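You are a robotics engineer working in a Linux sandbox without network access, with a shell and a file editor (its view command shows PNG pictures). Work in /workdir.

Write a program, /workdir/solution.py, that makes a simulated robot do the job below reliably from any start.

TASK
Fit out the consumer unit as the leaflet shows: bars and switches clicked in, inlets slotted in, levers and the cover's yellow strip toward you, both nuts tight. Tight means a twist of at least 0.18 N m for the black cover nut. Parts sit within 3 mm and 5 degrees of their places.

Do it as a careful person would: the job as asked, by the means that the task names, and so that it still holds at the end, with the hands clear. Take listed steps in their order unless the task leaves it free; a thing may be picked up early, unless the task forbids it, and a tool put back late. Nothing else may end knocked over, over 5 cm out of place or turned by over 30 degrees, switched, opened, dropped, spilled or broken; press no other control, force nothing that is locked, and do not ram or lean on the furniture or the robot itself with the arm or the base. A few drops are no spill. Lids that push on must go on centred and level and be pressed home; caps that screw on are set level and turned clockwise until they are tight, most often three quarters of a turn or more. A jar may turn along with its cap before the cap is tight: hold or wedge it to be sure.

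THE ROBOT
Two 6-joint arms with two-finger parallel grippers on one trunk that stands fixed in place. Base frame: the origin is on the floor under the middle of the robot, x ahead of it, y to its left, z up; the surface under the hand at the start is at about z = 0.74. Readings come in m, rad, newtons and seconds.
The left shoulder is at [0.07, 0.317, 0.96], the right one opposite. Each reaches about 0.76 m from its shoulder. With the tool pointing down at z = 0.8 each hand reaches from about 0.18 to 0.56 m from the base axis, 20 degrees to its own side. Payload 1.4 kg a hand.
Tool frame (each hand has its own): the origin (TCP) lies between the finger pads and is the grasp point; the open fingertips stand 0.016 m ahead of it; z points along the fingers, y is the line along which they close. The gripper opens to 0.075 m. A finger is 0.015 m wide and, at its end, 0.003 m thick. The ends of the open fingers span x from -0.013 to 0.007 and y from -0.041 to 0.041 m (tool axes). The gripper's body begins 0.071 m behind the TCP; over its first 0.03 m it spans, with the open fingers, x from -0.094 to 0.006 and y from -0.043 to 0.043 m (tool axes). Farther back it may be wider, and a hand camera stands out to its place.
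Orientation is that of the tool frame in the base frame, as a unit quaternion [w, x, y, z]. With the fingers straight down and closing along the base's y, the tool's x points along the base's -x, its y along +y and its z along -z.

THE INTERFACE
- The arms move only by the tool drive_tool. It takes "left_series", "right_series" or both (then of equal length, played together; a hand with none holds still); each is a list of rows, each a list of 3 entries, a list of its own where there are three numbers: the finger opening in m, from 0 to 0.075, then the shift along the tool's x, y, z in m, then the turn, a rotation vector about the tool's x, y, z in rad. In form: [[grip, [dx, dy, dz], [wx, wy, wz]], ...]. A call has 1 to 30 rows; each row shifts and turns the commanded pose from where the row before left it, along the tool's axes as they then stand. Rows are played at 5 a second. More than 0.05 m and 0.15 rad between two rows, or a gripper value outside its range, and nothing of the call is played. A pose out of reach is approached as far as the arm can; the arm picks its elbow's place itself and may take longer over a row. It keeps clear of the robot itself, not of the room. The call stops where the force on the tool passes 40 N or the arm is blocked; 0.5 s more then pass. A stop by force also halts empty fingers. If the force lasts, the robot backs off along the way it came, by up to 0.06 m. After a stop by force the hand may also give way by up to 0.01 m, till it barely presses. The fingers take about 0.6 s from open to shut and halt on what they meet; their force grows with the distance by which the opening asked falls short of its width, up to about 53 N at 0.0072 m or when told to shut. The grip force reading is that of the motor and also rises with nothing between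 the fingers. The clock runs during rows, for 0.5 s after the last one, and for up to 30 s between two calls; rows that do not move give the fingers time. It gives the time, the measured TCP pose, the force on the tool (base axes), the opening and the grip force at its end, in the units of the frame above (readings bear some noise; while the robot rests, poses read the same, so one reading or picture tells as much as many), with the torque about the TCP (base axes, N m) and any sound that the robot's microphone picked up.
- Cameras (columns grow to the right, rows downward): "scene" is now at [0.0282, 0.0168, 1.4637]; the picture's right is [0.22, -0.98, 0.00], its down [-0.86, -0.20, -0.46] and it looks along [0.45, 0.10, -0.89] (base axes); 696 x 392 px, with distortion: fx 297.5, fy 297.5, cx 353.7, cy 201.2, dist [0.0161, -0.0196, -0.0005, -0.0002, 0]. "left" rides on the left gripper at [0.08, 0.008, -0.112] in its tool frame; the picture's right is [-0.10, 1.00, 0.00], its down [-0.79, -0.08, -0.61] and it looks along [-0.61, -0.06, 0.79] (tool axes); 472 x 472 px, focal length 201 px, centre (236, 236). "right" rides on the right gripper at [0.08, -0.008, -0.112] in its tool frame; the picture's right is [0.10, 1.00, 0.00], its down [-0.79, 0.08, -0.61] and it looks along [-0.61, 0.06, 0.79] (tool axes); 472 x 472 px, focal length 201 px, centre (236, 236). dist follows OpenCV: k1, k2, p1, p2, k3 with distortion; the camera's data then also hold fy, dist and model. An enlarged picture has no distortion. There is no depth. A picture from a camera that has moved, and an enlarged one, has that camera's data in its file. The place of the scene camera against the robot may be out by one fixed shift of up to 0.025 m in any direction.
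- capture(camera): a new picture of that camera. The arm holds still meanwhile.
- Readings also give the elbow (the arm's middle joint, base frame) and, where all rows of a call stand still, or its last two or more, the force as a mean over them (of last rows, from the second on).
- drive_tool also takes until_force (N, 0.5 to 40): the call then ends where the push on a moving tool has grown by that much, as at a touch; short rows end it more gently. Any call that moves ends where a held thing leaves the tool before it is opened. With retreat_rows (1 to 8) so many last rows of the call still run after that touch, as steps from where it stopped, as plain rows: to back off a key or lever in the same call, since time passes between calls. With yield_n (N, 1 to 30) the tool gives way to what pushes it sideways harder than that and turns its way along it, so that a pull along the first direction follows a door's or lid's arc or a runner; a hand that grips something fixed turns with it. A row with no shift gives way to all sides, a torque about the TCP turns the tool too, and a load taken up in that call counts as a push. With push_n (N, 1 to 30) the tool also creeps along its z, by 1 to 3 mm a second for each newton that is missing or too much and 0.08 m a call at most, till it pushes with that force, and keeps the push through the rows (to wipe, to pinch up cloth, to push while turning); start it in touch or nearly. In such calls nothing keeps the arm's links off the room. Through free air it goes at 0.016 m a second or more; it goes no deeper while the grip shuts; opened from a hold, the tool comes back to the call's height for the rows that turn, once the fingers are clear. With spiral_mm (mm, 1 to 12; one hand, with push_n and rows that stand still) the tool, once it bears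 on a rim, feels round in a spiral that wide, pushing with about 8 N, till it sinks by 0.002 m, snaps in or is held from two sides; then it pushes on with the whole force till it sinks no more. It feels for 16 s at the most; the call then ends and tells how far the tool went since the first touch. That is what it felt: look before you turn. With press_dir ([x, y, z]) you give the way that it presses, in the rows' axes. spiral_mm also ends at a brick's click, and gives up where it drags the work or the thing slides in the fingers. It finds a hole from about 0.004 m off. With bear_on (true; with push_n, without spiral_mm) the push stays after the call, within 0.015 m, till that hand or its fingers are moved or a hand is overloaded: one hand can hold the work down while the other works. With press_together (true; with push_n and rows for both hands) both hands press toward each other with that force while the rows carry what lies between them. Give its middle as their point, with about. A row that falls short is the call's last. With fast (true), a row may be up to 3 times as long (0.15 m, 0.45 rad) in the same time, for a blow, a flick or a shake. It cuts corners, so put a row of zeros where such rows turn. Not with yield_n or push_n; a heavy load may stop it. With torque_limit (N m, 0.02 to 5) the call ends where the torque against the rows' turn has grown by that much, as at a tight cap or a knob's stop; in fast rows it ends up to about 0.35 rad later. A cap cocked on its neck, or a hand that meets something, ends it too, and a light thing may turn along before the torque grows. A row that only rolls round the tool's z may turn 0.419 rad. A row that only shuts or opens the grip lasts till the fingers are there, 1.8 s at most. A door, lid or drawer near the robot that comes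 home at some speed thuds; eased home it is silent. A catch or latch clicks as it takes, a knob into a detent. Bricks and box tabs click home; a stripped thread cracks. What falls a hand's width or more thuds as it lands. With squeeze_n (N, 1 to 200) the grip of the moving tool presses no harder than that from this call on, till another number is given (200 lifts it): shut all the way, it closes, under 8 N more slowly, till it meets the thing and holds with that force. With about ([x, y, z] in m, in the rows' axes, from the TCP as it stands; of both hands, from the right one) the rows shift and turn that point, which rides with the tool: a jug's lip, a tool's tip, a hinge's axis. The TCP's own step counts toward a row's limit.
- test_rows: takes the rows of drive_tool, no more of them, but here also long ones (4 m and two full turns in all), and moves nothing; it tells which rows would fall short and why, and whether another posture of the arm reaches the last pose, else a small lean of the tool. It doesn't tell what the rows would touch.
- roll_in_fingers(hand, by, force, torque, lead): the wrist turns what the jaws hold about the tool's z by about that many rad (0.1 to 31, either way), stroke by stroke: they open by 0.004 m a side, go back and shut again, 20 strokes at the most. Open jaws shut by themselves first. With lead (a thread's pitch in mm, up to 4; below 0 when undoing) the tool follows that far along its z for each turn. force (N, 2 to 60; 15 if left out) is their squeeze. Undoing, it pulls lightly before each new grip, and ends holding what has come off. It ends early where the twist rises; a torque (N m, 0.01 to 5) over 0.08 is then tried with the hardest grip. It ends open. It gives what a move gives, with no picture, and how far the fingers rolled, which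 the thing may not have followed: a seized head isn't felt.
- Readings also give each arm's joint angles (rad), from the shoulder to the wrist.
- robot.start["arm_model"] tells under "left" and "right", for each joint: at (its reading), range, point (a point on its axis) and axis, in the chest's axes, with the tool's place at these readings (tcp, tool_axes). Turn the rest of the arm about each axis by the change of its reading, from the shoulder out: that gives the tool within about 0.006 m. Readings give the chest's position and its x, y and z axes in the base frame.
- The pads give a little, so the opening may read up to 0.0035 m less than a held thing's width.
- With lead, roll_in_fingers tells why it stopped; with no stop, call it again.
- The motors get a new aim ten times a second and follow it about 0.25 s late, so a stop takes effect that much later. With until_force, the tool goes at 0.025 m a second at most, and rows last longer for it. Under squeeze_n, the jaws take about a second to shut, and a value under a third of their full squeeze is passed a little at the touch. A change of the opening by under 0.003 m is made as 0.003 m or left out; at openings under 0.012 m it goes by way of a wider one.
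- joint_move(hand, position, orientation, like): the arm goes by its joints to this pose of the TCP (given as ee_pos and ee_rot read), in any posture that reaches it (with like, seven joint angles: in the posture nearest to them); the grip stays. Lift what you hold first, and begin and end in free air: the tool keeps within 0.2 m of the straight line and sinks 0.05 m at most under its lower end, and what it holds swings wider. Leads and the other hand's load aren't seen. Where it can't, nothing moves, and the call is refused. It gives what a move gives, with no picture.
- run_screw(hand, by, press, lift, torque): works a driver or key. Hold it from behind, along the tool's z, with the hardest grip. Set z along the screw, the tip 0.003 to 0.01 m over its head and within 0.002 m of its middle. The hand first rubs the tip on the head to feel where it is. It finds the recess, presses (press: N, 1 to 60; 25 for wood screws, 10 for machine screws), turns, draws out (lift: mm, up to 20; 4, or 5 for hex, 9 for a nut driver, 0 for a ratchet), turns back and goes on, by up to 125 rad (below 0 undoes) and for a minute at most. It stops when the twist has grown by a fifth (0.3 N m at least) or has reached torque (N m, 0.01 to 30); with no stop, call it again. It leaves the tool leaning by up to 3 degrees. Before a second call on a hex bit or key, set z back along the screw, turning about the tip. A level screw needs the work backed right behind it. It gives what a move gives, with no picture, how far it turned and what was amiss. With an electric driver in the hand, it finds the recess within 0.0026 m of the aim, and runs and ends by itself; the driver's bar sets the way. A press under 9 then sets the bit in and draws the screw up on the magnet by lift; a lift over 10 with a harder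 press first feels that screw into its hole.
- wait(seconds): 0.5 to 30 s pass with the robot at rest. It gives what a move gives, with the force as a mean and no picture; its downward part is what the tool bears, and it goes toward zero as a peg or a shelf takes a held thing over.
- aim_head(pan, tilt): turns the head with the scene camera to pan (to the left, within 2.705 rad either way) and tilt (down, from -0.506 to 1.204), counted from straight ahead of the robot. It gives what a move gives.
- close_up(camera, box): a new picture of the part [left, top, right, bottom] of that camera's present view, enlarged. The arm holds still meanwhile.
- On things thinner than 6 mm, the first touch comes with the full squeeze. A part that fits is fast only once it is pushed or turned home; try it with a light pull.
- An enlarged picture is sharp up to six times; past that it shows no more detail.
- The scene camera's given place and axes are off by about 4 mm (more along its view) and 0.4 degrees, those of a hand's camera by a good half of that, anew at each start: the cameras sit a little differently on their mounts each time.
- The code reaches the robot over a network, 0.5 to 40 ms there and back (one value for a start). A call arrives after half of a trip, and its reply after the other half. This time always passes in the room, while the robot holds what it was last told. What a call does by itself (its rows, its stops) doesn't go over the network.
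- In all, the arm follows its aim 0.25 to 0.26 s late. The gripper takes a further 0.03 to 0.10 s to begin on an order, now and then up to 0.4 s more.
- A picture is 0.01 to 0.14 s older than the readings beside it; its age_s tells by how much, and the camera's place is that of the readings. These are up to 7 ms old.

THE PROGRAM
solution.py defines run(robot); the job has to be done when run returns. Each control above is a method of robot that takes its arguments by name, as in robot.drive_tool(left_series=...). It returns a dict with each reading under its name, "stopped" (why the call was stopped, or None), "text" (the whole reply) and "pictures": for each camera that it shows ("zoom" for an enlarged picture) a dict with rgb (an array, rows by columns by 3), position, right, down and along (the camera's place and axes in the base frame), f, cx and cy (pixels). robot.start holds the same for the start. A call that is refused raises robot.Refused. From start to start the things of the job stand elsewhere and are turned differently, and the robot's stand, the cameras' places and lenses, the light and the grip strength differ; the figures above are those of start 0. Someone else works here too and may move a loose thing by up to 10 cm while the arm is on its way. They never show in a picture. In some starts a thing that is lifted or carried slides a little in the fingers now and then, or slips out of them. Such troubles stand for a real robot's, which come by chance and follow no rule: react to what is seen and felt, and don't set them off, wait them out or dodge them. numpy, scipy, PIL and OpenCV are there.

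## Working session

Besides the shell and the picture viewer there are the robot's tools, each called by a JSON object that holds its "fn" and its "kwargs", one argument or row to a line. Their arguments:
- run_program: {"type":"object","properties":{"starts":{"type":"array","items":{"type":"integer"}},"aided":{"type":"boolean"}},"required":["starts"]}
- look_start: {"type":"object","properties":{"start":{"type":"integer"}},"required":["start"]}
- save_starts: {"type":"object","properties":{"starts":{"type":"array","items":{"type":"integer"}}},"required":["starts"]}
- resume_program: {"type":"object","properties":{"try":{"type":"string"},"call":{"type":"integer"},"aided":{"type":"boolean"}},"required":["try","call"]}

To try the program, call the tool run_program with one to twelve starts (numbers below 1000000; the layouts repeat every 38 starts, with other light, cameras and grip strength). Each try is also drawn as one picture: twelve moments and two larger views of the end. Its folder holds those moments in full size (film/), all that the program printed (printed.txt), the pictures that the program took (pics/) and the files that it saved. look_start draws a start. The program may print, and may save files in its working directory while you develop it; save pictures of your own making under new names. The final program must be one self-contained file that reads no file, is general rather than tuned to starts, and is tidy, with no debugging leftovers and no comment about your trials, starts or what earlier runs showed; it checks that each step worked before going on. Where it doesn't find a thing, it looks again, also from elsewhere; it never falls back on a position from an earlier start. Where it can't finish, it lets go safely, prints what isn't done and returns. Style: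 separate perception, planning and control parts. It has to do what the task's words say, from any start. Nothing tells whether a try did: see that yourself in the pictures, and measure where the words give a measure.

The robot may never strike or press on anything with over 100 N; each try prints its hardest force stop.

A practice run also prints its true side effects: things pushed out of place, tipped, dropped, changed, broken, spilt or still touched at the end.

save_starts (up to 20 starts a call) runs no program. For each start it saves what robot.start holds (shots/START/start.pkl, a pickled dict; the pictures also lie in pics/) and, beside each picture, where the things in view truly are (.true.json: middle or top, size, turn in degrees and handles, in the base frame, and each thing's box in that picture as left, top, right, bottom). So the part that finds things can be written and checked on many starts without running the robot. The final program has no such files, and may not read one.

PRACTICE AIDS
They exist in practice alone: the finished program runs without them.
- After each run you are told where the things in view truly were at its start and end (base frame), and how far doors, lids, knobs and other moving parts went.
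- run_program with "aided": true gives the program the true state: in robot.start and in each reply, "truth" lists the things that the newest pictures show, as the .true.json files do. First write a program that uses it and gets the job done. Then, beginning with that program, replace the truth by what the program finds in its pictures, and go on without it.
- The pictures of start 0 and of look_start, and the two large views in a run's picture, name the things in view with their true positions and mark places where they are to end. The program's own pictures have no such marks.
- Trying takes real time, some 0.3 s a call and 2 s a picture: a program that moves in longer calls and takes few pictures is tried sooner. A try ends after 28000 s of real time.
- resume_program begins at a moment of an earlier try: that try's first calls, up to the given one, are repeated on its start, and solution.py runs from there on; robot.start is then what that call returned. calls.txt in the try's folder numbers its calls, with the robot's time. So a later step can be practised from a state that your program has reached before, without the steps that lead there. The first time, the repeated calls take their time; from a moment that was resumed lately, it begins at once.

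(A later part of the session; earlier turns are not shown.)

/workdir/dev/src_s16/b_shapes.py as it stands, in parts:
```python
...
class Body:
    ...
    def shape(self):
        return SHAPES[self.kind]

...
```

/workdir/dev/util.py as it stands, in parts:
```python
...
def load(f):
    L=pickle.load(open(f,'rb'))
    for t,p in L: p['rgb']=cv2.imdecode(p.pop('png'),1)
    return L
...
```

```bash
cd /workdir && sed -n 2141,2730p solution.py
```

```text
# ======================================================================================
# Control: the job
# ======================================================================================

Step = collections.namedtuple("Step", "name kind place mouth")  # mouth: the height at which it meets its guides


def leaflet_steps():
    """The parts in the leaflet's order, with their places in the unit's frame."""
    rows = [(kind, (x, BAR_Y, FLOOR), 6) for kind, x in zip(("earth bar", "neutral bar", "neutral bar"), BAR_X)]
    rows += [("inlet", (x, INLET_Y, FLOOR), 23.3) for x in INLET_X]
    used = 0
    for kind in ["main switch"] + (["leakage switch"] + ["breaker"] * 3) * 2:
        modules = 2 if kind in WIDE_SWITCHES else 1
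        rows.append((kind, ((used + modules / 2 - 6) * PITCH, 0, RAIL_SEAT), 5.5))
        used += modules
    rows += [("cover", (0, 0, COVER_SEAT), STUD_FREE)]
    rows += [("nut", (side * POST_X, 0, THREAD_START), STUD_TOP - THREAD_START) for side in SIDES]
    return [Step("%s (part %d)" % (kind, k + 1), kind, pose(np.array(place) * MM), mouth * MM)
            for k, (kind, place, mouth) in enumerate(rows)]


class Job:
    PARKED = (115 * DEG, 0.05, 0.2, 1.3, 0, 0)
    READY = (-0.5, 0.05, 0.3, 1.2, 0, 0)
    NUT_SQUEEZE, NUT_TORQUE = 36, 0.45  # with this squeeze the fingers slip before the thread can strip

    def __init__(self, robot):
        self.robot, self.steps = robot, leaflet_steps()
        self.arms = {hand: Arm(robot, hand) for hand in HANDS}
        self.arm = self.head = self.world = self.planner = self.taken = None
        self.steps_done = self.snaps_before_part = self.unheard_latches = 0

    def begin(self):
        """Takes the arms out of the view, finds the things and gets to know both hands."""
        for arm in self.arms.values():
            arm.jump(self.posture(arm, self.PARKED))
        kinds = [step.kind for step in self.steps]
        for pan in (0, -0.15, 0.15):
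            self.head = Head(self.robot, pan)
            picture = self.head.picture()
            world = World(*survey(picture, kinds), kinds)
            if world.of_kind("unit"):
                break
        else:
            raise Trouble("the consumer unit cannot be seen")
        self.world, self.head.T = world, picture.T
        if self.missing():
            self.find_in(Finder(picture))
        self.planner = Planner(self.world, {hand: arm.model for hand, arm in self.arms.items()})
        for hand in HANDS[::-1]:
            self.get_to_know(hand)
        self.search_with_hands(picture)

    @staticmethod
    def posture(arm, left_angles):
        return np.array(left_angles) * (1 if arm.hand == "left" else (-1, 1, 1, 1, -1, -1))

    def use(self, hand):
        """Makes this hand the working one; the other keeps out of the way."""
        if self.arm and self.arm.hand != hand:
            self.travel(self.posture(self.arm, self.PARKED))
            self.arm.adrift = True  # a stop of the other arm changes this one's command, too
        self.arm = self.arms.get(hand)

    def get_to_know(self, hand):
        """Finds where a hand truly is, from postures that are far apart."""
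        self.use(hand)
        arm = self.arm
        self.travel(self.posture(arm, self.READY))
        arm.find_own_fingers()
        marks = [apply(body.T, body.shape.points[:int(150 * body.shape.radius)])
                 for body in self.world.bodies if body.kind != "leaflet"]
        postures = []
        for bounds, count in ((Router.ALL_OVER, 40), (Router.STRETCHED, 15)):
            sample, in_view = self.router(arm).viewpoints(arm.mount, np.vstack(marks), bounds)
            postures += list(sample[(in_view > 0).sum(1) > 25][:count])
        for _ in range(min(12, len(postures) - 1)):
            doubts = arm.model.shift_doubts(postures)
            if doubts.max() < 2.7 * MM:
                break
            self.travel(postures.pop(np.argmax(np.log(doubts) - 0.1 * np.abs(np.array(postures) - arm.q).sum(1))))
            arm.look(self.world, wide=True)
        if not postures or np.median(arm.model.shift_doubts(postures)) > 2.7 * MM:
            raise Trouble("the %s hand's camera does not show the things where they should be" % hand)

    def router(self, arm):
        load = apply(arm.hold, arm.held.shape.points[:150]) if arm.held else np.zeros((0, 3))
        return Router(self.world, arm.model, max(arm.opening, arm.grip), load)

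    def travel(self, q):
        arm = self.arm
        if arm.adrift:
            with contextlib.suppress(self.robot.Refused):
                arm.jump(arm.q)
        way = self.router(arm).way(arm.q, q)
        if way is None:
            raise Trouble("there is no free way for the %s arm" % arm.hand)
        arm.follow(way)

    def look(self, target=None):
        return self.arm.look(self.world, target)

    def missing(self):
        return self.world.missing(arm.held for arm in self.arms.values() if arm.held)

    def find_in(self, finder, occluders=()):
        found = finder.find(self.missing(), self.world.bodies + list(occluders), thorough=True)
        self.world.add(found)

    def view_of(self, spots, weights):
        """A picture from the hand that can show the most of these spots from above."""
        options = []
        for arm in self.arms.values():
            postures, in_view = self.router(arm).viewpoints(arm.mount, spots, Router.ALL_OVER, 600)
            cameras = (arm.model.rough_chain(postures)[2] @ arm.mount)[:, None, :3, 3]
            useful = (cameras[..., 0] > 0.25) & (np.linalg.norm(cameras - (arm.pose @ arm.mount)[:3, 3], axis=2) > 0.08)
            worth = (in_view * useful * unit(cameras - spots)[..., 2] ** 3) @ weights * (1.5 if arm is self.arm else 1)
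            options.append((worth.max(), arm.hand, postures[worth.argmax()]))
        _, hand, posture = max(options, key=lambda option: option[0])
        self.use(hand)
        self.travel(posture)
        return self.look().picture

    def search_with_hands(self, scene, views=8):
        """Looks for missing things with the hands' cameras: on the table, and then in any pose where they were lost."""
        spots, weights = self.world.hiding_places(scene)
        for _ in range(views):
            if self.missing():
                picture = self.view_of(spots, weights)
                self.find_in(Finder(picture, picture.T[:2, 3] - 0.35, picture.T[:2, 3] + 0.35), self.arm.fingers())
                weights[picture.holds(picture.project(spots))] *= 0.6
                weights[self.world.spots_in_view(picture, spots)] *= 0.3
        for body in self.world.lost * 2:
            if body in self.world.lost:
                spot, pictures, fingers = np.array([[*body.middle[:2], TABLE_Z + 0.03]]), [], []
                for _ in range(2):
                    pictures.append(self.view_of(spot, np.ones(1)))
                    fingers += self.arm.fingers()
                found = find_fallen(pictures, body, self.world.bodies + fingers)
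                self.world.add(found)

    def take_stock(self):
        """Checks all things on the table anew and searches for those that are missing."""
        self.use(None)
        picture = self.head.picture()
        self.world.review(picture)
        self.find_in(Finder(picture))
        self.search_with_hands(picture)

    def shun(self, tool):
        """Notes that the working hand has failed at this pose, so that the next try differs."""
        self.planner.shunned.append((self.arm.hand, tool))

    def look_around(self, target=None):
        """Looks with the hand's and the scene camera before the hand goes down."""
        fit, lost = self.look(target), len(self.world.lost)
        for picture in [fit.picture] * fit.good + [self.head.picture(2, 1)]:
            self.world.notice_gaps(picture, self.arm.fingers() + [self.arm.held] * bool(self.arm.held))
        if len(self.world.lost) > lost:
            raise Trouble("the %s is no longer where it was" % self.world.lost[-1].kind)
        if fit.bad:
            self.shun(raised(self.arm.pose, -Planner.LIFT))
            raise Trouble("the %s hand's camera does not show the things where they should be" % self.arm.hand)
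        return fit

    def carry(self, *poses, **options):
        """Brings the held thing through these poses."""
        self.arm.move(*(T @ inv(self.arm.hold) for T in poses), **options)

    def off(self, T):
        """Where the held thing is in the frame of a pose."""
        return (inv(T) @ self.arm.held_pose)[:3, 3]

    def identify(self, body, fit):
        """Makes sure of a loose thing's place, kind and side; tells whether these were as known."""
        kind, T = body.kind, body.T
        others = near(body, self.world.bodies) + self.arm.fingers()
        if kind in SIDED and 0.35 < fit.support(body)[0] < 0.65:
            read_side(fit.picture, body, others)
        sure = 0.8 if kind in BARS else 0.65  # a bar also fits quite well one hole further on
        if fit.support(body)[0] < sure and refit_resting(fit.picture, body, others) < 0.55:
            self.world.miss(body)
            self.find_in(Finder(fit.picture, body.middle[:2] - 0.2, body.middle[:2] + 0.2), self.arm.fingers())
            if self.missing():
                self.shun(raised(self.arm.pose, -Planner.LIFT))
                raise Trouble("the %s is not where it should be" % kind)
            return False
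        if kind in SIDED:
            read_side(fit.picture, body, others)
            sort_wide_switches(self.world.loose())
        return body.kind == kind and gap(body.T, T)[1] < 1

    def close_on(self, body, move):
        """Shuts the fingers on a thing; gives the tool's due pose, or None if it has to be planned anew."""
        body.T = move.source
        self.use(move.hand)
        arm = self.arm
        arm.grip = opening_for(move.width, move.skew)
        self.travel(arm.joints_for(raised(move.pick, Planner.LIFT)))
        if not self.identify(body, self.look_around(body)):
            return None
        deeper = 4 * MM * unit(move.pick[:3, 2] * (1, 1, 0)) * (move.aim == "drag")
        grasp = inv(move.source) @ move.pick
        arm.move(raised(body.T @ grasp, 0.035), body.T @ grasp)
        for _ in range(2):
            self.look(body)
            if gap(arm.pose, body.T @ grasp)[0] > 1.5 * MM:
                arm.move(body.T @ grasp)
            if gap(arm.pose, body.T @ grasp)[0] < 4 * MM:
                if deeper.any():
                    arm.move(shifted(body.T @ grasp, deeper), touching=True)
                arm.set_grip(0)
                return body.T @ grasp
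        self.shun(move.pick)
        raise Trouble("the fingers did not get round the %s" % body.kind)

    def drag(self, body, move):
        """Pulls a thing along the table, and finds it again."""
        arm, shift = self.arm, (move.place - move.pick)[:3, 3]
        if arm.opening > move.width - 6 * MM:
            arm.move(shifted(arm.pose, shift + 2 * MM * EZ), speed=0.2, touching=True)
            body.T = shifted(body.T, shift)
        else:
            self.shun(move.pick)
        arm.set_grip(max(arm.opening + FINGER_GAP, opening_for(move.width, move.skew)))
        arm.move(raised(arm.pose, Planner.LIFT))
        self.identify(body, self.look(body))

    def lift(self, body, move, due):
        """Lifts a thing that the fingers have shut on."""
        arm = self.arm
        if not -4 * MM < arm.opening - move.width < 2 * MM + 0.017 * abs(move.skew):
            self.shun(move.pick)
            arm.set_grip(max(arm.opening + 2 * FINGER_GAP, opening_for(move.width, move.skew)))
            raise Trouble("the fingers did not close on the %s" % body.kind)
        self.world.bodies = [other for other in self.world.bodies if other is not body]
        self.taken = move
        miss = inv(arm.pose) @ due
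        grasp = grasps_of(body.kind).T[move.grasp[1:]]
        body.T = arm.pose @ pose(miss[:3, 3] * (1, 0, 1), rot(rotvec(miss) * EY)) @ inv(grasp)
        arm.take(body)
        clear = shifted(arm.pose, self.world.way_out(body))
        arm.move(clear, raised(clear, Planner.LIFT))
        if move.skew:  # the fingers may or may not have turned it
            arm.choose_hold(between(arm.hold, inv(move.pick) @ move.source, (0, 1, 0.5)))
        self.look()

    def let_go(self, room=FINGER_GAP):
        arm, body = self.arm, self.arm.held
        body.T = arm.held_pose
        arm.set_grip(arm.opening + 2 * room)
        arm.take(None)
        self.world.bodies.append(body)
        arm.move(raised(arm.pose, Planner.LIFT))

    def set_down(self, move):
        arm, body = self.arm, self.arm.held
        self.travel(arm.joints_for(raised(move.place, Planner.LIFT)))
        if body.kind == "cover":  # it hides the table from the cameras
            self.look()
        else:
            self.look_around()
        T = move.place @ arm.hold
        T = raised(T, TABLE_Z - MM - apply(T, body.shape.corners)[..., 2].min())
        self.carry(T, touching=True)
        self.let_go()
        settled = turned(move.target, rotvec(body.T @ inv(move.target)) * EZ)
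        body.T = shifted(settled, (body.middle - apply(settled, body.shape.middle)) * (1, 1, 0))
        fit = self.look(body)
        self.identify(body, fit)

    def hover(self, T, tolerance):
        """Brings the held thing to a pose in free air, as exactly as the joints allow."""
        for _ in range(3):
            self.carry(raised(T, 0.7 * (self.arm.held_pose - T)[2, 3]), T)
            if np.abs(self.off(T)[:2]).max() < tolerance:
                break
        if np.linalg.norm(self.off(T)) > 15 * MM:
            raise Trouble("something is in the way of the %s" % self.arm.held.kind)

    def mount(self, step, move):
        arm, body, seat = self.arm, self.arm.held, move.target
        aside = self.world.unit.T[:3, 0] * 3.5 * MM * (body.kind in SWITCHES)
        self.travel(arm.joints_for(shifted(seat @ inv(arm.hold), 2 * aside + Planner.LIFT * EZ)))
        self.look()
        self.carry(shifted(seat, aside + max(0.035, step.mouth + 0.015) * EZ))
        picture = self.look().picture
        if body.kind in SIDED and not side_as_due(picture, Body(body.kind, arm.held_pose), arm.fingers()):
            raise Trouble("the held %s has the wrong side or colour" % body.kind)
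        self.snaps_before_part = self.snaps()
        drop = (seat - self.world.unit.T @ step.place)[2, 3] * (step.kind not in SWITCHES)
        if not self.insert(step._replace(mouth=max(step.mouth - drop, 0)), seat):
            self.shun(move.place)
            raise Trouble("the %s does not go into its place" % body.kind)
        self.let_go(FINGER_GAP + 0.06 * abs(seat[2, 1]))
        body.T, body.fixed = self.world.unit.T @ step.place, True
        if not self.sits(body, body.T):
            self.count_as_loose(body)
            raise Trouble("the %s has not stayed in its place" % body.kind)

    def count_as_loose(self, body):
        """Finds out how a part lies that is not in its seat."""
        body.fixed = False
        picture = self.look().picture
        support = refit_tumbled([picture], body, near(body, self.world.bodies) + self.arm.fingers())
        if support < 0.55:
            self.world.lose(body)

    def snaps(self):
        return sum(arm.snaps for arm in self.arms.values())

    def close_latches(self, part):
        """Presses on the last parts until as many latches have been heard to take as there are parts."""
        parts = [body for body in self.world.bodies if body.fixed and body.kind in LATCHING]

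        def lacking():
            return len(parts) - self.snaps() + sum(arm.pops for arm in self.arms.values())

        for body in parts[:-5:-1]:
            if lacking() > self.unheard_latches:
                self.press_home(body)
            if self.snaps() == self.snaps_before_part:
                self.count_as_loose(part)
                raise Trouble("the %s does not click in" % part.kind)
        self.unheard_latches = lacking()

    def press_home(self, body):
        """Presses on the middle of a part with the shut fingers, clear of its lever and button."""
        spot = (0, 0, 26) if body.kind in BARS else (0, 1, 66.4)
        plan = self.planner.poke(apply(body.T, np.array(spot) * MM))
        if plan:
            hand, tool = plan
            self.use(hand)
            self.arm.grip, snaps = 0, self.snaps()
            self.travel(self.arm.joints_for(raised(tool, 0.04)))
            self.look()
            self.arm.move(raised(tool, 0.015), tool, touching=True)
            self.press_until_snap(snaps, 2 * PAD)
            self.arm.move(raised(tool, 0.04))

    def proud(self, seat):
        """How far the higher end of the held thing is above its seat."""
        half = self.arm.held.shape.high[0]
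        return apply(inv(seat) @ self.arm.held_pose, np.outer(SIDES, half * EX))[:, 2].max()

    def sits(self, body, seat):
        """Whether the hand's camera shows a thing in its seat, and not rather some way above it."""
        picture, twin = self.look().picture, Body(body.kind, seat)
        others, seated, high = near(body, self.world.bodies) + self.arm.fingers(), 0, 0
        for twin.T in (raised(seat, height * MM) for height in (0, 5, 10, 20)):
            freedom = Freedom([twin], twin.middle, (0.4 * MM, 0.4 * MM, 2 * MM))
            support = Fit([picture], [twin], [freedom], others, (8, 5, 3)).support()[0]
            if twin.T[2, 3] - seat[2, 3] < 3 * MM:
                seated = max(seated, support)
            else:
                high = max(high, support)
        return seated > max(0.25 if body.kind == "inlet" else 0.52, high - 0.15)

    def insert(self, step, seat):
        """Tries to bring the held thing home from above; later tries aim against the misses and ever farther aside."""
        misses = np.zeros(3)
        for count in range(14 if step.kind in ("nut", "cover") else 6):
            aim = rot(2.4 * count * EZ) @ EX * 0.45 * MM * np.sqrt(count) - misses / (count + 1)
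            snaps = self.snaps()
            self.lower_into_mouth(step, raised(seat @ pose(aim), step.mouth))
            misses += 0.7 * np.clip(self.off(seat) - aim, -5 * MM, 5 * MM) * (1, 1, 0)
            if self.click_in(seat, snaps) if step.kind in LATCHING else self.slide_in(step, seat):
                return True
            self.carry(raised(seat, step.mouth + 12 * MM))
            self.look()
        return False

    def lower_into_mouth(self, step, T):
        if step.kind == "inlet":
            self.rock_in(T)
        else:
            self.hover(raised(T, 5 * MM), 1.2 * MM if step.kind in LATCHING else 0.8 * MM)
            self.carry(raised(T, -7 * MM), speed=0.1, touching=True)
        self.look()
        for side in SIDES if step.kind == "inlet" else ():  # it may sit askew in the fingers, which hardly shows
            if self.off(T)[2] > -2.5 * MM and np.linalg.norm(self.off(T)[:2]) < 3.5 * MM:
                self.carry(T @ pose(-7 * MM * EZ, rot(side * 4 * DEG * EZ)), speed=0.15, touching=True)
                self.look()

    def click_in(self, seat, snaps_before):
        """Presses the held part on until it snaps; a leaning one is only laid on, as it would jump the rail."""
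        snapped = self.snaps() > snaps_before
        if np.abs(self.off(seat)[:2]).max() > (6 if snapped else 2.7) * MM or self.proud(seat) > 8 * MM:
            return False
        if not snapped and seat[2, 1] > 0.02:
            return self.proud(seat) < 3 * MM and self.off(seat)[1] > -1.5 * MM
        if not snapped:
            self.press_until_snap(snaps_before, PAD)
        return self.snaps() > snaps_before

    def slide_in(self, step, seat):
        """Lowers the held part to its seat if its guides have taken it; an inlet may drop the last bit."""
        if np.abs(self.off(seat)[:2]).max() > 4.5 * MM or self.proud(seat) > max(step.mouth - 2 * MM, 2.5 * MM):
            return False
        for depth in (2 * MM, 8 * MM):
            self.carry(raised(seat, -depth), speed=0.15, touching=True)
            if self.proud(seat) < 2.5 * MM:
                return True
        return step.kind == "inlet" and self.proud(seat) < step.mouth - 8 * MM

    def rock_in(self, T):
        """Dips one end of an inlet into its guide, leans it against that, and lets the other end follow."""
        def way(side):
            stages = ((-1.7, 11, 12), (-1.7, 0, 12), (3, -1, 12), (3, -4, 0), (0, -9, 0))  # mm out, mm up, degrees
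            return np.array([T @ pose((side * x * MM, 0, z * MM), rot(side * angle * DEG * EY)) for x, z, angle in stages])

        def ease(poses):
            tool = poses[0] @ inv(self.arm.hold)
            return min(self.arm.model.reach(tool)[1], 0.2) - 0.4 * tool[2, 2]

        above, *rest = max(map(way, SIDES), key=ease)
        self.hover(above, 1.2 * MM)
        self.carry(*rest, speed=0.15, touching=True)

    def press_until_snap(self, snaps_before, point):
        """Bears down ever harder at a point of the tool, and eases off again."""
        arm, start = self.arm, self.arm.command
        try:
            for _ in range(8):
                if self.snaps() > snaps_before or np.linalg.norm(arm.force) > 32:
                    break
                arm.push(-5 * EZ, point)
            arm.send(np.linspace(arm.command, start, 5)[1:])
        except Trouble:  # a stop takes the load off by itself
            if arm.slipped:
                raise

    def tighten(self, nut):
        """Turns a nut down to the cover, until it sinks no more but stops the hand or makes the fingers slip."""
        plan = self.planner.stroke(nut)
        if not plan:
            raise Trouble("no hand can turn the nut")
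        hand, stroke = plan
        self.use(hand)
        self.arm.grip = 2 * (nut.shape.high[0] + FINGER_GAP)
        self.travel(self.arm.joints_for(raised(nut.T @ stroke[0], Planner.LIFT)))
        self.look()
        self.arm.move(nut.T @ stroke[0])
        mark, idle = np.inf, 0  # the last height that was a gain, and the turns made in vain since
        while idle < 4:
            height = self.nut_height(nut)
            if height < mark - 0.35 * MM:
                mark, idle = height, 0
            if idle > 1.1 and height < 2.2 * MM:
                self.arm.move(raised(self.arm.pose, Planner.LIFT))
                return
            turns, stopped = self.turn_once(nut, stroke)
            idle += max(turns, 0.3 * stopped, 0.05)
        raise Trouble("the nut does not get tight")

    def nut_height(self, nut):
        """Measures how far a nut on its stud is above the cover."""
        picture, others = self.look().picture, self.world.others(nut) + self.arm.fingers()
        Fit([picture], [nut], [Freedom([nut], nut.middle, (0, 0, 3 * MM))], others, (12, 6, 3))
        return nut.T[2, 3] - self.world.unit.T[2, 3] - (COVER_SEAT + COVER_TOP) * MM

    def turn_once(self, nut, stroke):
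        """Grips, turns, lets go and goes back; gives the turns made, and whether the nut stopped them."""
        arm, ajar = self.arm, self.arm.grip
        arm.set_grip(0, squeeze_n=self.NUT_SQUEEZE)
        try:
            if not 0.02 < arm.opening < 0.028:
                raise Trouble("the fingers did not close on the nut")
            stopped = arm.twist(raised(nut.T, -1.5 * MM) @ stroke, self.NUT_TORQUE)
            done = np.argmin([gap(arm.pose, T)[1] for T in nut.T @ stroke])
        finally:
            arm.set_grip(ajar, squeeze_n=200)
        arm.move(*nut.T @ stroke[done::-1], speed=1.1)
        return done / 24, stopped

    def choose(self, step):
        """The thing to move next, and how: one loose in the unit, the step's cheapest part, or what has to give way."""
        world, planner = self.world, self.planner
        if any(map(world.over_unit, world.lost)):
            raise Trouble("a part that has not been found may lie in the unit")
        place, strays = world.unit.T @ step.place, list(filter(world.over_unit, world.loose()))
        options = [(move, body) for body in strays or world.loose(step.kind)
                   if (move := planner.next_move(body, place if body.kind == step.kind else None))]
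        if not options:
            for body in strays:  # they may have been seen wrongly
                world.lose(body)
            raise Trouble("no %s is within reach" % (strays or [step])[0].kind)
        move, body = min(options, key=lambda option: option[0].cost)
        for other in planner.hemmed_in(body, place) if move.aim == "mount" else ():
            if rescue := planner.next_move(other):
                move, body = rescue, other
        keep = {}
        while move and move.blockers:
            keep[body] = move
            body = move.blockers[0]
            move = planner.next_move(body, None, keep)
        if not move:
            raise Trouble("the %s is in the way" % body.kind)
        return body, move

    def back_off(self):
        """Notes what has slipped out of the fingers, and raises the hand from the work."""
        arm = self.arm
        if arm and arm.held and (arm.slipped or arm.opening < 3 * MM):
            arm.held.T = arm.held_pose
            self.world.lose(arm.held)
            arm.take(None)
            arm.set_grip(arm.opening + 2 * FINGER_GAP)
        if arm and arm.pose[2, 3] < TABLE_Z + (0.15 if arm.held else 0.11):
            arm.move(raised(arm.pose, Planner.LIFT))

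    def empty_hands(self):
        """Puts what is held on a free spot, or else back where it was taken."""
        for arm in self.arms.values():
            if arm.held:
                self.use(arm.hand)
                last = self.taken
                back = last._replace(place=last.pick, target=last.source)
                self.set_down(self.planner.first_move(Body(arm.held.kind, last.source), grasp=last.grasp) or back)

    def recover(self):
        """Gets back to empty hands and a known table."""
        self.back_off()
        if not self.missing():
            self.empty_hands()
        self.take_stock()
        self.empty_hands()

    def fetch(self, step):
        """Makes the next move that brings a part toward a step's place."""
        body, move = self.choose(step)
        due = self.close_on(body, move)
        if due is not None and move.aim == "drag":
            self.drag(body, move)
        elif due is not None:
            self.lift(body, move, due)
            if move.aim == "mount":
                self.mount(step, move)
            else:
                self.set_down(move)

    def advance(self, step):
        """Does the next thing that a step needs; tells whether the step is done."""
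        part = self.world.part_for(step)
        if not part:
            self.fetch(step)
        elif step.kind in LATCHING:
            self.close_latches(part)
        elif step.kind == "nut":
            self.tighten(part)
        return bool(part)

    def do(self, step):
        """Advances a step until it is done, and recovers from what goes wrong on the way."""
        reason, troubled = "it takes too many moves", False
        for _ in range(18):
            try:
                if troubled:
                    self.recover()
                    troubled = False
                if self.advance(step):
                    self.steps_done += 1
                    return
            except Trouble as trouble:
                reason, troubled = str(trouble), True
                print("Setback at the %s: %s." % (step.name, reason))
        raise Trouble(reason)

    def finish(self):
        """Leaves the hands empty and clear of the work, and tells what is not done."""
        for action in (self.back_off, self.empty_hands, lambda: self.use(None)) * 2:
            with contextlib.suppress(Trouble, self.robot.Refused):
                action()
        undone = [step.name for step in self.steps[self.steps_done:]]
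        undone += ["%d latch(es) not heard to click" % self.unheard_latches] * (self.unheard_latches > 0)
        undone += ["putting down the " + arm.held.kind for arm in self.arms.values() if arm.held]
        print("Not done: %s." % ", ".join(undone) if undone else "The consumer unit is fitted out.")


def run(robot):
    job = Job(robot)
    try:
        job.begin()
        for step in job.steps:
            job.do(step)
    except (Trouble, robot.Refused) as trouble:
        print("Stopping: %s." % trouble)
    finally:
        job.finish()
```

```bash
cd /workdir/runs/068_start246 && python3 - <<'EOF'
import glob,json,numpy as np
n=lambda f:int(f.split('/')[-1].split('_')[0])
fs=sorted(glob.glob('pics/*.json'),key=n)
prev=None
for f in fs:
    if not 715<n(f)<960: continue
    d=json.load(open(f)); p=np.round(d['position'],3)
    scene=p[2]>1.35
    if scene and prev: print('+',end=''); continue
    prev=scene
    print(' |',f.split('/')[-1][:-10], 'SCENE' if scene else p, end='')
EOF
```

```text
 | 716 [ 0.443 -0.032  0.99 ] | 717 SCENE+ | 720 [ 0.441 -0.032  0.93 ] | 723 [ 0.443 -0.033  0.992] | 730 SCENE+++++++++++ | 745 [0.363 0.04  1.096] | 747 [0.43  0.032 1.017] | 753 [ 0.54  -0.288  1.068] | 756 [ 0.466 -0.005  1.065] | 763 [0.579 0.362 1.052] | 765 [0.508 0.047 1.087] | 770 [ 0.457 -0.436  1.078] | 773 [ 0.57  -0.316  1.069] | 776 [ 0.413 -0.01   1.081] | 779 [ 0.452 -0.067  1.002] | 782 [ 0.354 -0.03   1.093] | 785 [ 0.311 -0.145  1.056] | 790 [0.519 0.292 0.918] | 791 SCENE+ | 794 [0.517 0.295 0.857] | 798 [0.52  0.294 0.918] | 800 [0.353 0.111 0.921] | 801 SCENE+ | 807 [0.354 0.111 0.92 ] | 813 [0.374 0.022 0.997] | 814 SCENE+ | 817 [0.378 0.019 0.94 ] | 821 [0.375 0.021 1.001] | 823 [ 0.548 -0.052  1.005] | 825 [ 0.545 -0.046  0.984] | 828 [ 0.544 -0.042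  0.946] | 830 [ 0.546 -0.042  0.964] | 833 [ 0.547 -0.043  0.952] | 835 [ 0.546 -0.045  0.963] | 838 [ 0.55  -0.047  0.95 ] | 841 [ 0.552 -0.046  1.01 ] | 843 [ 0.482 -0.126  0.924] | 856 [0.552 0.201 0.834] | 857 SCENE+ | 860 [0.552 0.206 0.772] | 864 [0.553 0.203 0.836] | 867 [ 0.399 -0.04   1.001] | 868 SCENE+ | 873 [ 0.4   -0.038  0.999] | 879 [ 0.292 -0.074  0.931] | 880 SCENE+ | 883 [ 0.292 -0.074  0.87 ] | 886 [ 0.294 -0.074  0.93 ] | 888 [ 0.611 -0.23   0.94 ] | 890 [ 0.608 -0.226  0.916] | 893 [ 0.607 -0.222  0.879] | 896 [ 0.61  -0.221  0.939] | 899 [ 0.486 -0.152  0.922] | 912 [0.527 0.429 0.929] | 913 SCENE+ | 916 [0.526 0.431 0.869] | 919 [0.527 0.432 0.929] | 921 [0.357 0.104 0.931] | 922 SCENE+ | 927 [0.359 0.105 0.933] | 933 [0.354 0.052 0.981] | 934 SCENE+ | 937 [0.356 0.052 0.92 ] | 940 [0.357 0.053 0.982] | 942 [ 0.556 -0.068  0.986] | 944 [ 0.553 -0.06   0.963] | 948 [ 0.552 -0.058  0.927] | 951 [ 0.553 -0.058  0.987] | 953 [ 0.491 -0.181  0.921]
```

```bash
cd /workdir/runs/068_start246 && python3 - <<'EOF'
import glob,json,numpy as np,cv2
def load(k): return json.load(open('pics/%d_zoom.json'%k)), cv2.imread('pics/%d_zoom.png'%k)
def proj(d,P):
    R=np.array([d['right'],d['down'],d['along']]); L=(P-np.array(d['position']))@R.T
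    return L[...,:2]/L[...,2:]*d['f']+[d['cx'],d['cy']]
def top(ks):
    X,Y=np.mgrid[.8:.05:-.0014,.55:-.55:-.0014]; P=np.dstack([X,Y,0*X+.74])
    im=np.zeros(X.shape+(3,),np.uint8)
    for k in ks:
        d,rgb=load(k); cv2.remap(rgb,proj(d,P).astype(np.float32),None,cv2.INTER_CUBIC,im,cv2.BORDER_TRANSPARENT)
    for x in (.1,.2,.3,.4,.5,.6):
        cv2.putText(im,'x%.1f'%x,(2,int((.8-x)/.0014)),0,.45,(0,255,255),1)
    cv2.putText(im,'#%d'%ks[0],(300,18),0,.6,(0,255,255),1)
    return im
a=np.hstack([top([717,718]),top(list(range(730,742)))])
row=[]
for k in (716,720,723,745):
    im=cv2.resize(load(k)[1],(a.shape[1]//4,a.shape[1]//4)); cv2.putText(im,'#%d'%k,(5,18),0,.6,(0,255,255),1); row.append(im)
row=np.hstack(row); row=cv2.resize(row,(a.shape[1],row.shape[0]))
cv2.imwrite('/tmp/chk/d246.png',np.vstack([row,a]))
EOF
```

```text
(no output)
```

View /tmp/chk/d246.png

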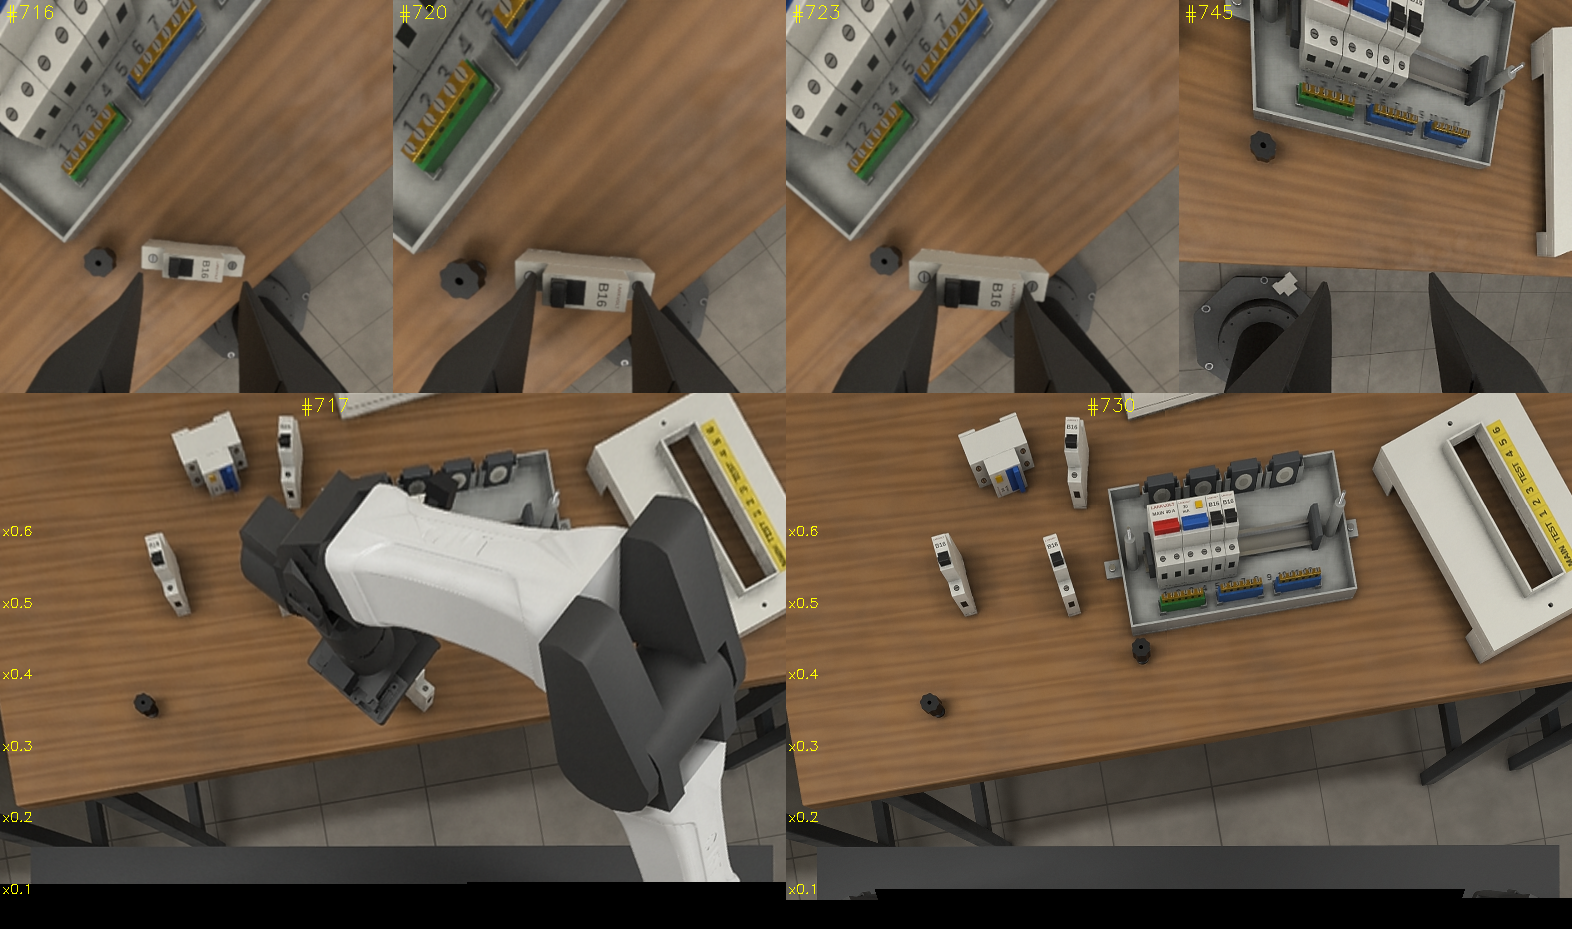

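```bash
cd /workdir && sed -n 1218,1330p solution.py
```

```text
class World:
    """What is known of the table and of the things on it."""

    def __init__(self, outline, bodies, trunk, kinds):
        self.bodies, self.trunk, self.kinds = bodies, trunk, kinds
        self.lost = []  # the missing things, as they were last known
        self.gaps = []  # where things have ever seemed to be gone
        hull = ConvexHull(outline)
        self.table_edges = hull.equations

    def of_kind(self, kind):
        return [body for body in self.bodies if body.kind == kind]

    @property
    def unit(self):
        return self.of_kind("unit")[0]

    def loose(self, kind=None):
        return [body for body in self.bodies if not body.fixed and kind in (None, body.kind)]

    def over_unit(self, body):
        return (np.abs(apply(inv(self.unit.T), body.middle)[:2]) < SHAPES["cover"].high[:2]).all()

    def others(self, body):
        return [other for other in self.bodies + [self.trunk] if other is not body]

    def part_for(self, step):
        """The part that sits in a step's place, or None."""
        seated = (body for body in self.of_kind(step.kind) if body.fixed)
        return next((body for body in seated if gap(body.T, self.unit.T @ step.place)[0] < 9 * MM), None)

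    def missing(self, held=()):
        known = collections.Counter(body.kind for body in self.bodies + list(held))
        return list((collections.Counter(self.kinds) - known).elements())

    def lose(self, body):
        self.bodies = [other for other in self.bodies if other is not body]
        self.lost.append(body)

    def add(self, found):
        for body in found:
            twins = [other for other in self.lost if other.kind == body.kind]
            if twins:
                self.lost.remove(min(twins, key=lambda other: gap(other.T, body.T)[0]))
        self.bodies += found
        sort_wide_switches(self.loose())

    def miss(self, body):
        """Counts a thing as lost that is not seen in its place."""
        self.gaps.append(body.middle)
        self.lose(body)

    def missed_in_vain(self, body):
        """Whether a thing has seemed to be gone from its place, and yet has been found there again."""
        return any(np.linalg.norm(place - body.middle) < 5 * MM for place in self.gaps)

    def notice_gaps(self, picture, occluders):
        """Counts the loose things as lost in whose place the picture shows bare table; but only once for each place."""
        for body in self.loose():
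            corners = apply(body.T, body.shape.corners)
            clear = picture.holds(picture.project(corners)).mean() > 0.5 and unit(picture.T[:3, 3] - body.middle)[2] > 0.45
            if clear and not self.missed_in_vain(body):
                pixels, _ = picture.grid(corners, 200)
                scenery = Scenery(picture, [body] + near(body, self.bodies, 0.1) + occluders)
                solid, _, shade = scenery.cast(pixels)
                top = (scenery.body[solid] == 0) & (shade[:, 0] > 0.95 * scenery.colour[solid, 0]) & ~scenery.metal[solid]
                wood = (picture.classes_at(pixels[top]) == WOODEN).sum() / (top.sum() + 8)
                if wood > 0.62:
                    self.miss(body)

    def review(self, picture):
        """Counts the loose things as lost whose edges the picture does not show."""
        for body in self.loose():
            twin = Body(body.kind, body.T)
            support, count = Fit([picture], [twin], [sliding(twin, 2 * MM, 2 * DEG)], self.others(body), (4, 3)).support()
            if support < 0.5 and count > 25:
                self.lose(body)

    def spots_in_view(self, picture, spots):
        pixels = picture.project(spots)
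        return picture.holds(pixels, 0.08 * picture.size) & (Scenery(picture, self.others(None)).cast(pixels)[0] < 0)

    def hiding_places(self, scene):
        """Spots all over the table, weighted by how likely a thing lies there that the scene picture missed."""
        x, y = np.mgrid[0.14:0.8:0.02, -0.7:0.71:0.02].reshape(2, -1)
        spots = np.column_stack([x, y, np.full_like(x, TABLE_Z + 0.01)])
        free = slack(spots[:, None] + np.outer((0, 0.02), EZ), 0.0, self.bodies).min(1) > 0.008
        free &= Scenery(scene, self.of_kind("leaflet") + [self.unit]).cast(scene.project(spots + 0.02 * EZ))[0] < 0
        spots = spots[free & (self.inside_table(spots + np.outer(x < 0.25, 0.05 * EX)) > 0.01)]
        in_view, bare = self.spots_in_view(scene, spots), scene.classes_at(scene.project(spots)) == WOODEN
        weights = np.where(in_view, 0.1, 1) + 15 * (in_view & ~bare & (self.inside_table(spots) > 0.005))
        for body in self.lost:
            weights += 5 * np.exp(-(np.linalg.norm((spots - body.middle)[:, :2], axis=1) / 0.1) ** 2)
        return spots, weights

    def inside_table(self, points):
        """How far points lie inside the table's edge."""
        return -(points[:, :2] @ self.table_edges[:, :2].T + self.table_edges[:, 2]).max(1)

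    def way_out(self, body):
        """The shift that brings a thing out from under the trunk."""
        points = apply(inv(self.trunk.T) @ body.T, body.shape.points) + (-6 * MM, 0, 0)
        front, side, _ = self.trunk.shape.high
        return (front - points[np.abs(points[:, 1]) < side + 0.012, 0]).max(initial=0) * np.array([1, 0, 0.1])

    def has_room(self, body, T):
        """Whether a thing could rest at T, on the table and clear of all others."""
        points = apply(T, body.shape.points[:300])
        overhang = 0.03 if body.kind == "cover" else -0.01
        return self.inside_table(points).min() > -overhang and not self.way_out(Body(body.kind, T)).any() and all(
            other.shape.distance(apply(inv(other.T), points), 0.01).min() > 8 * MM for other in self.others(body))
```

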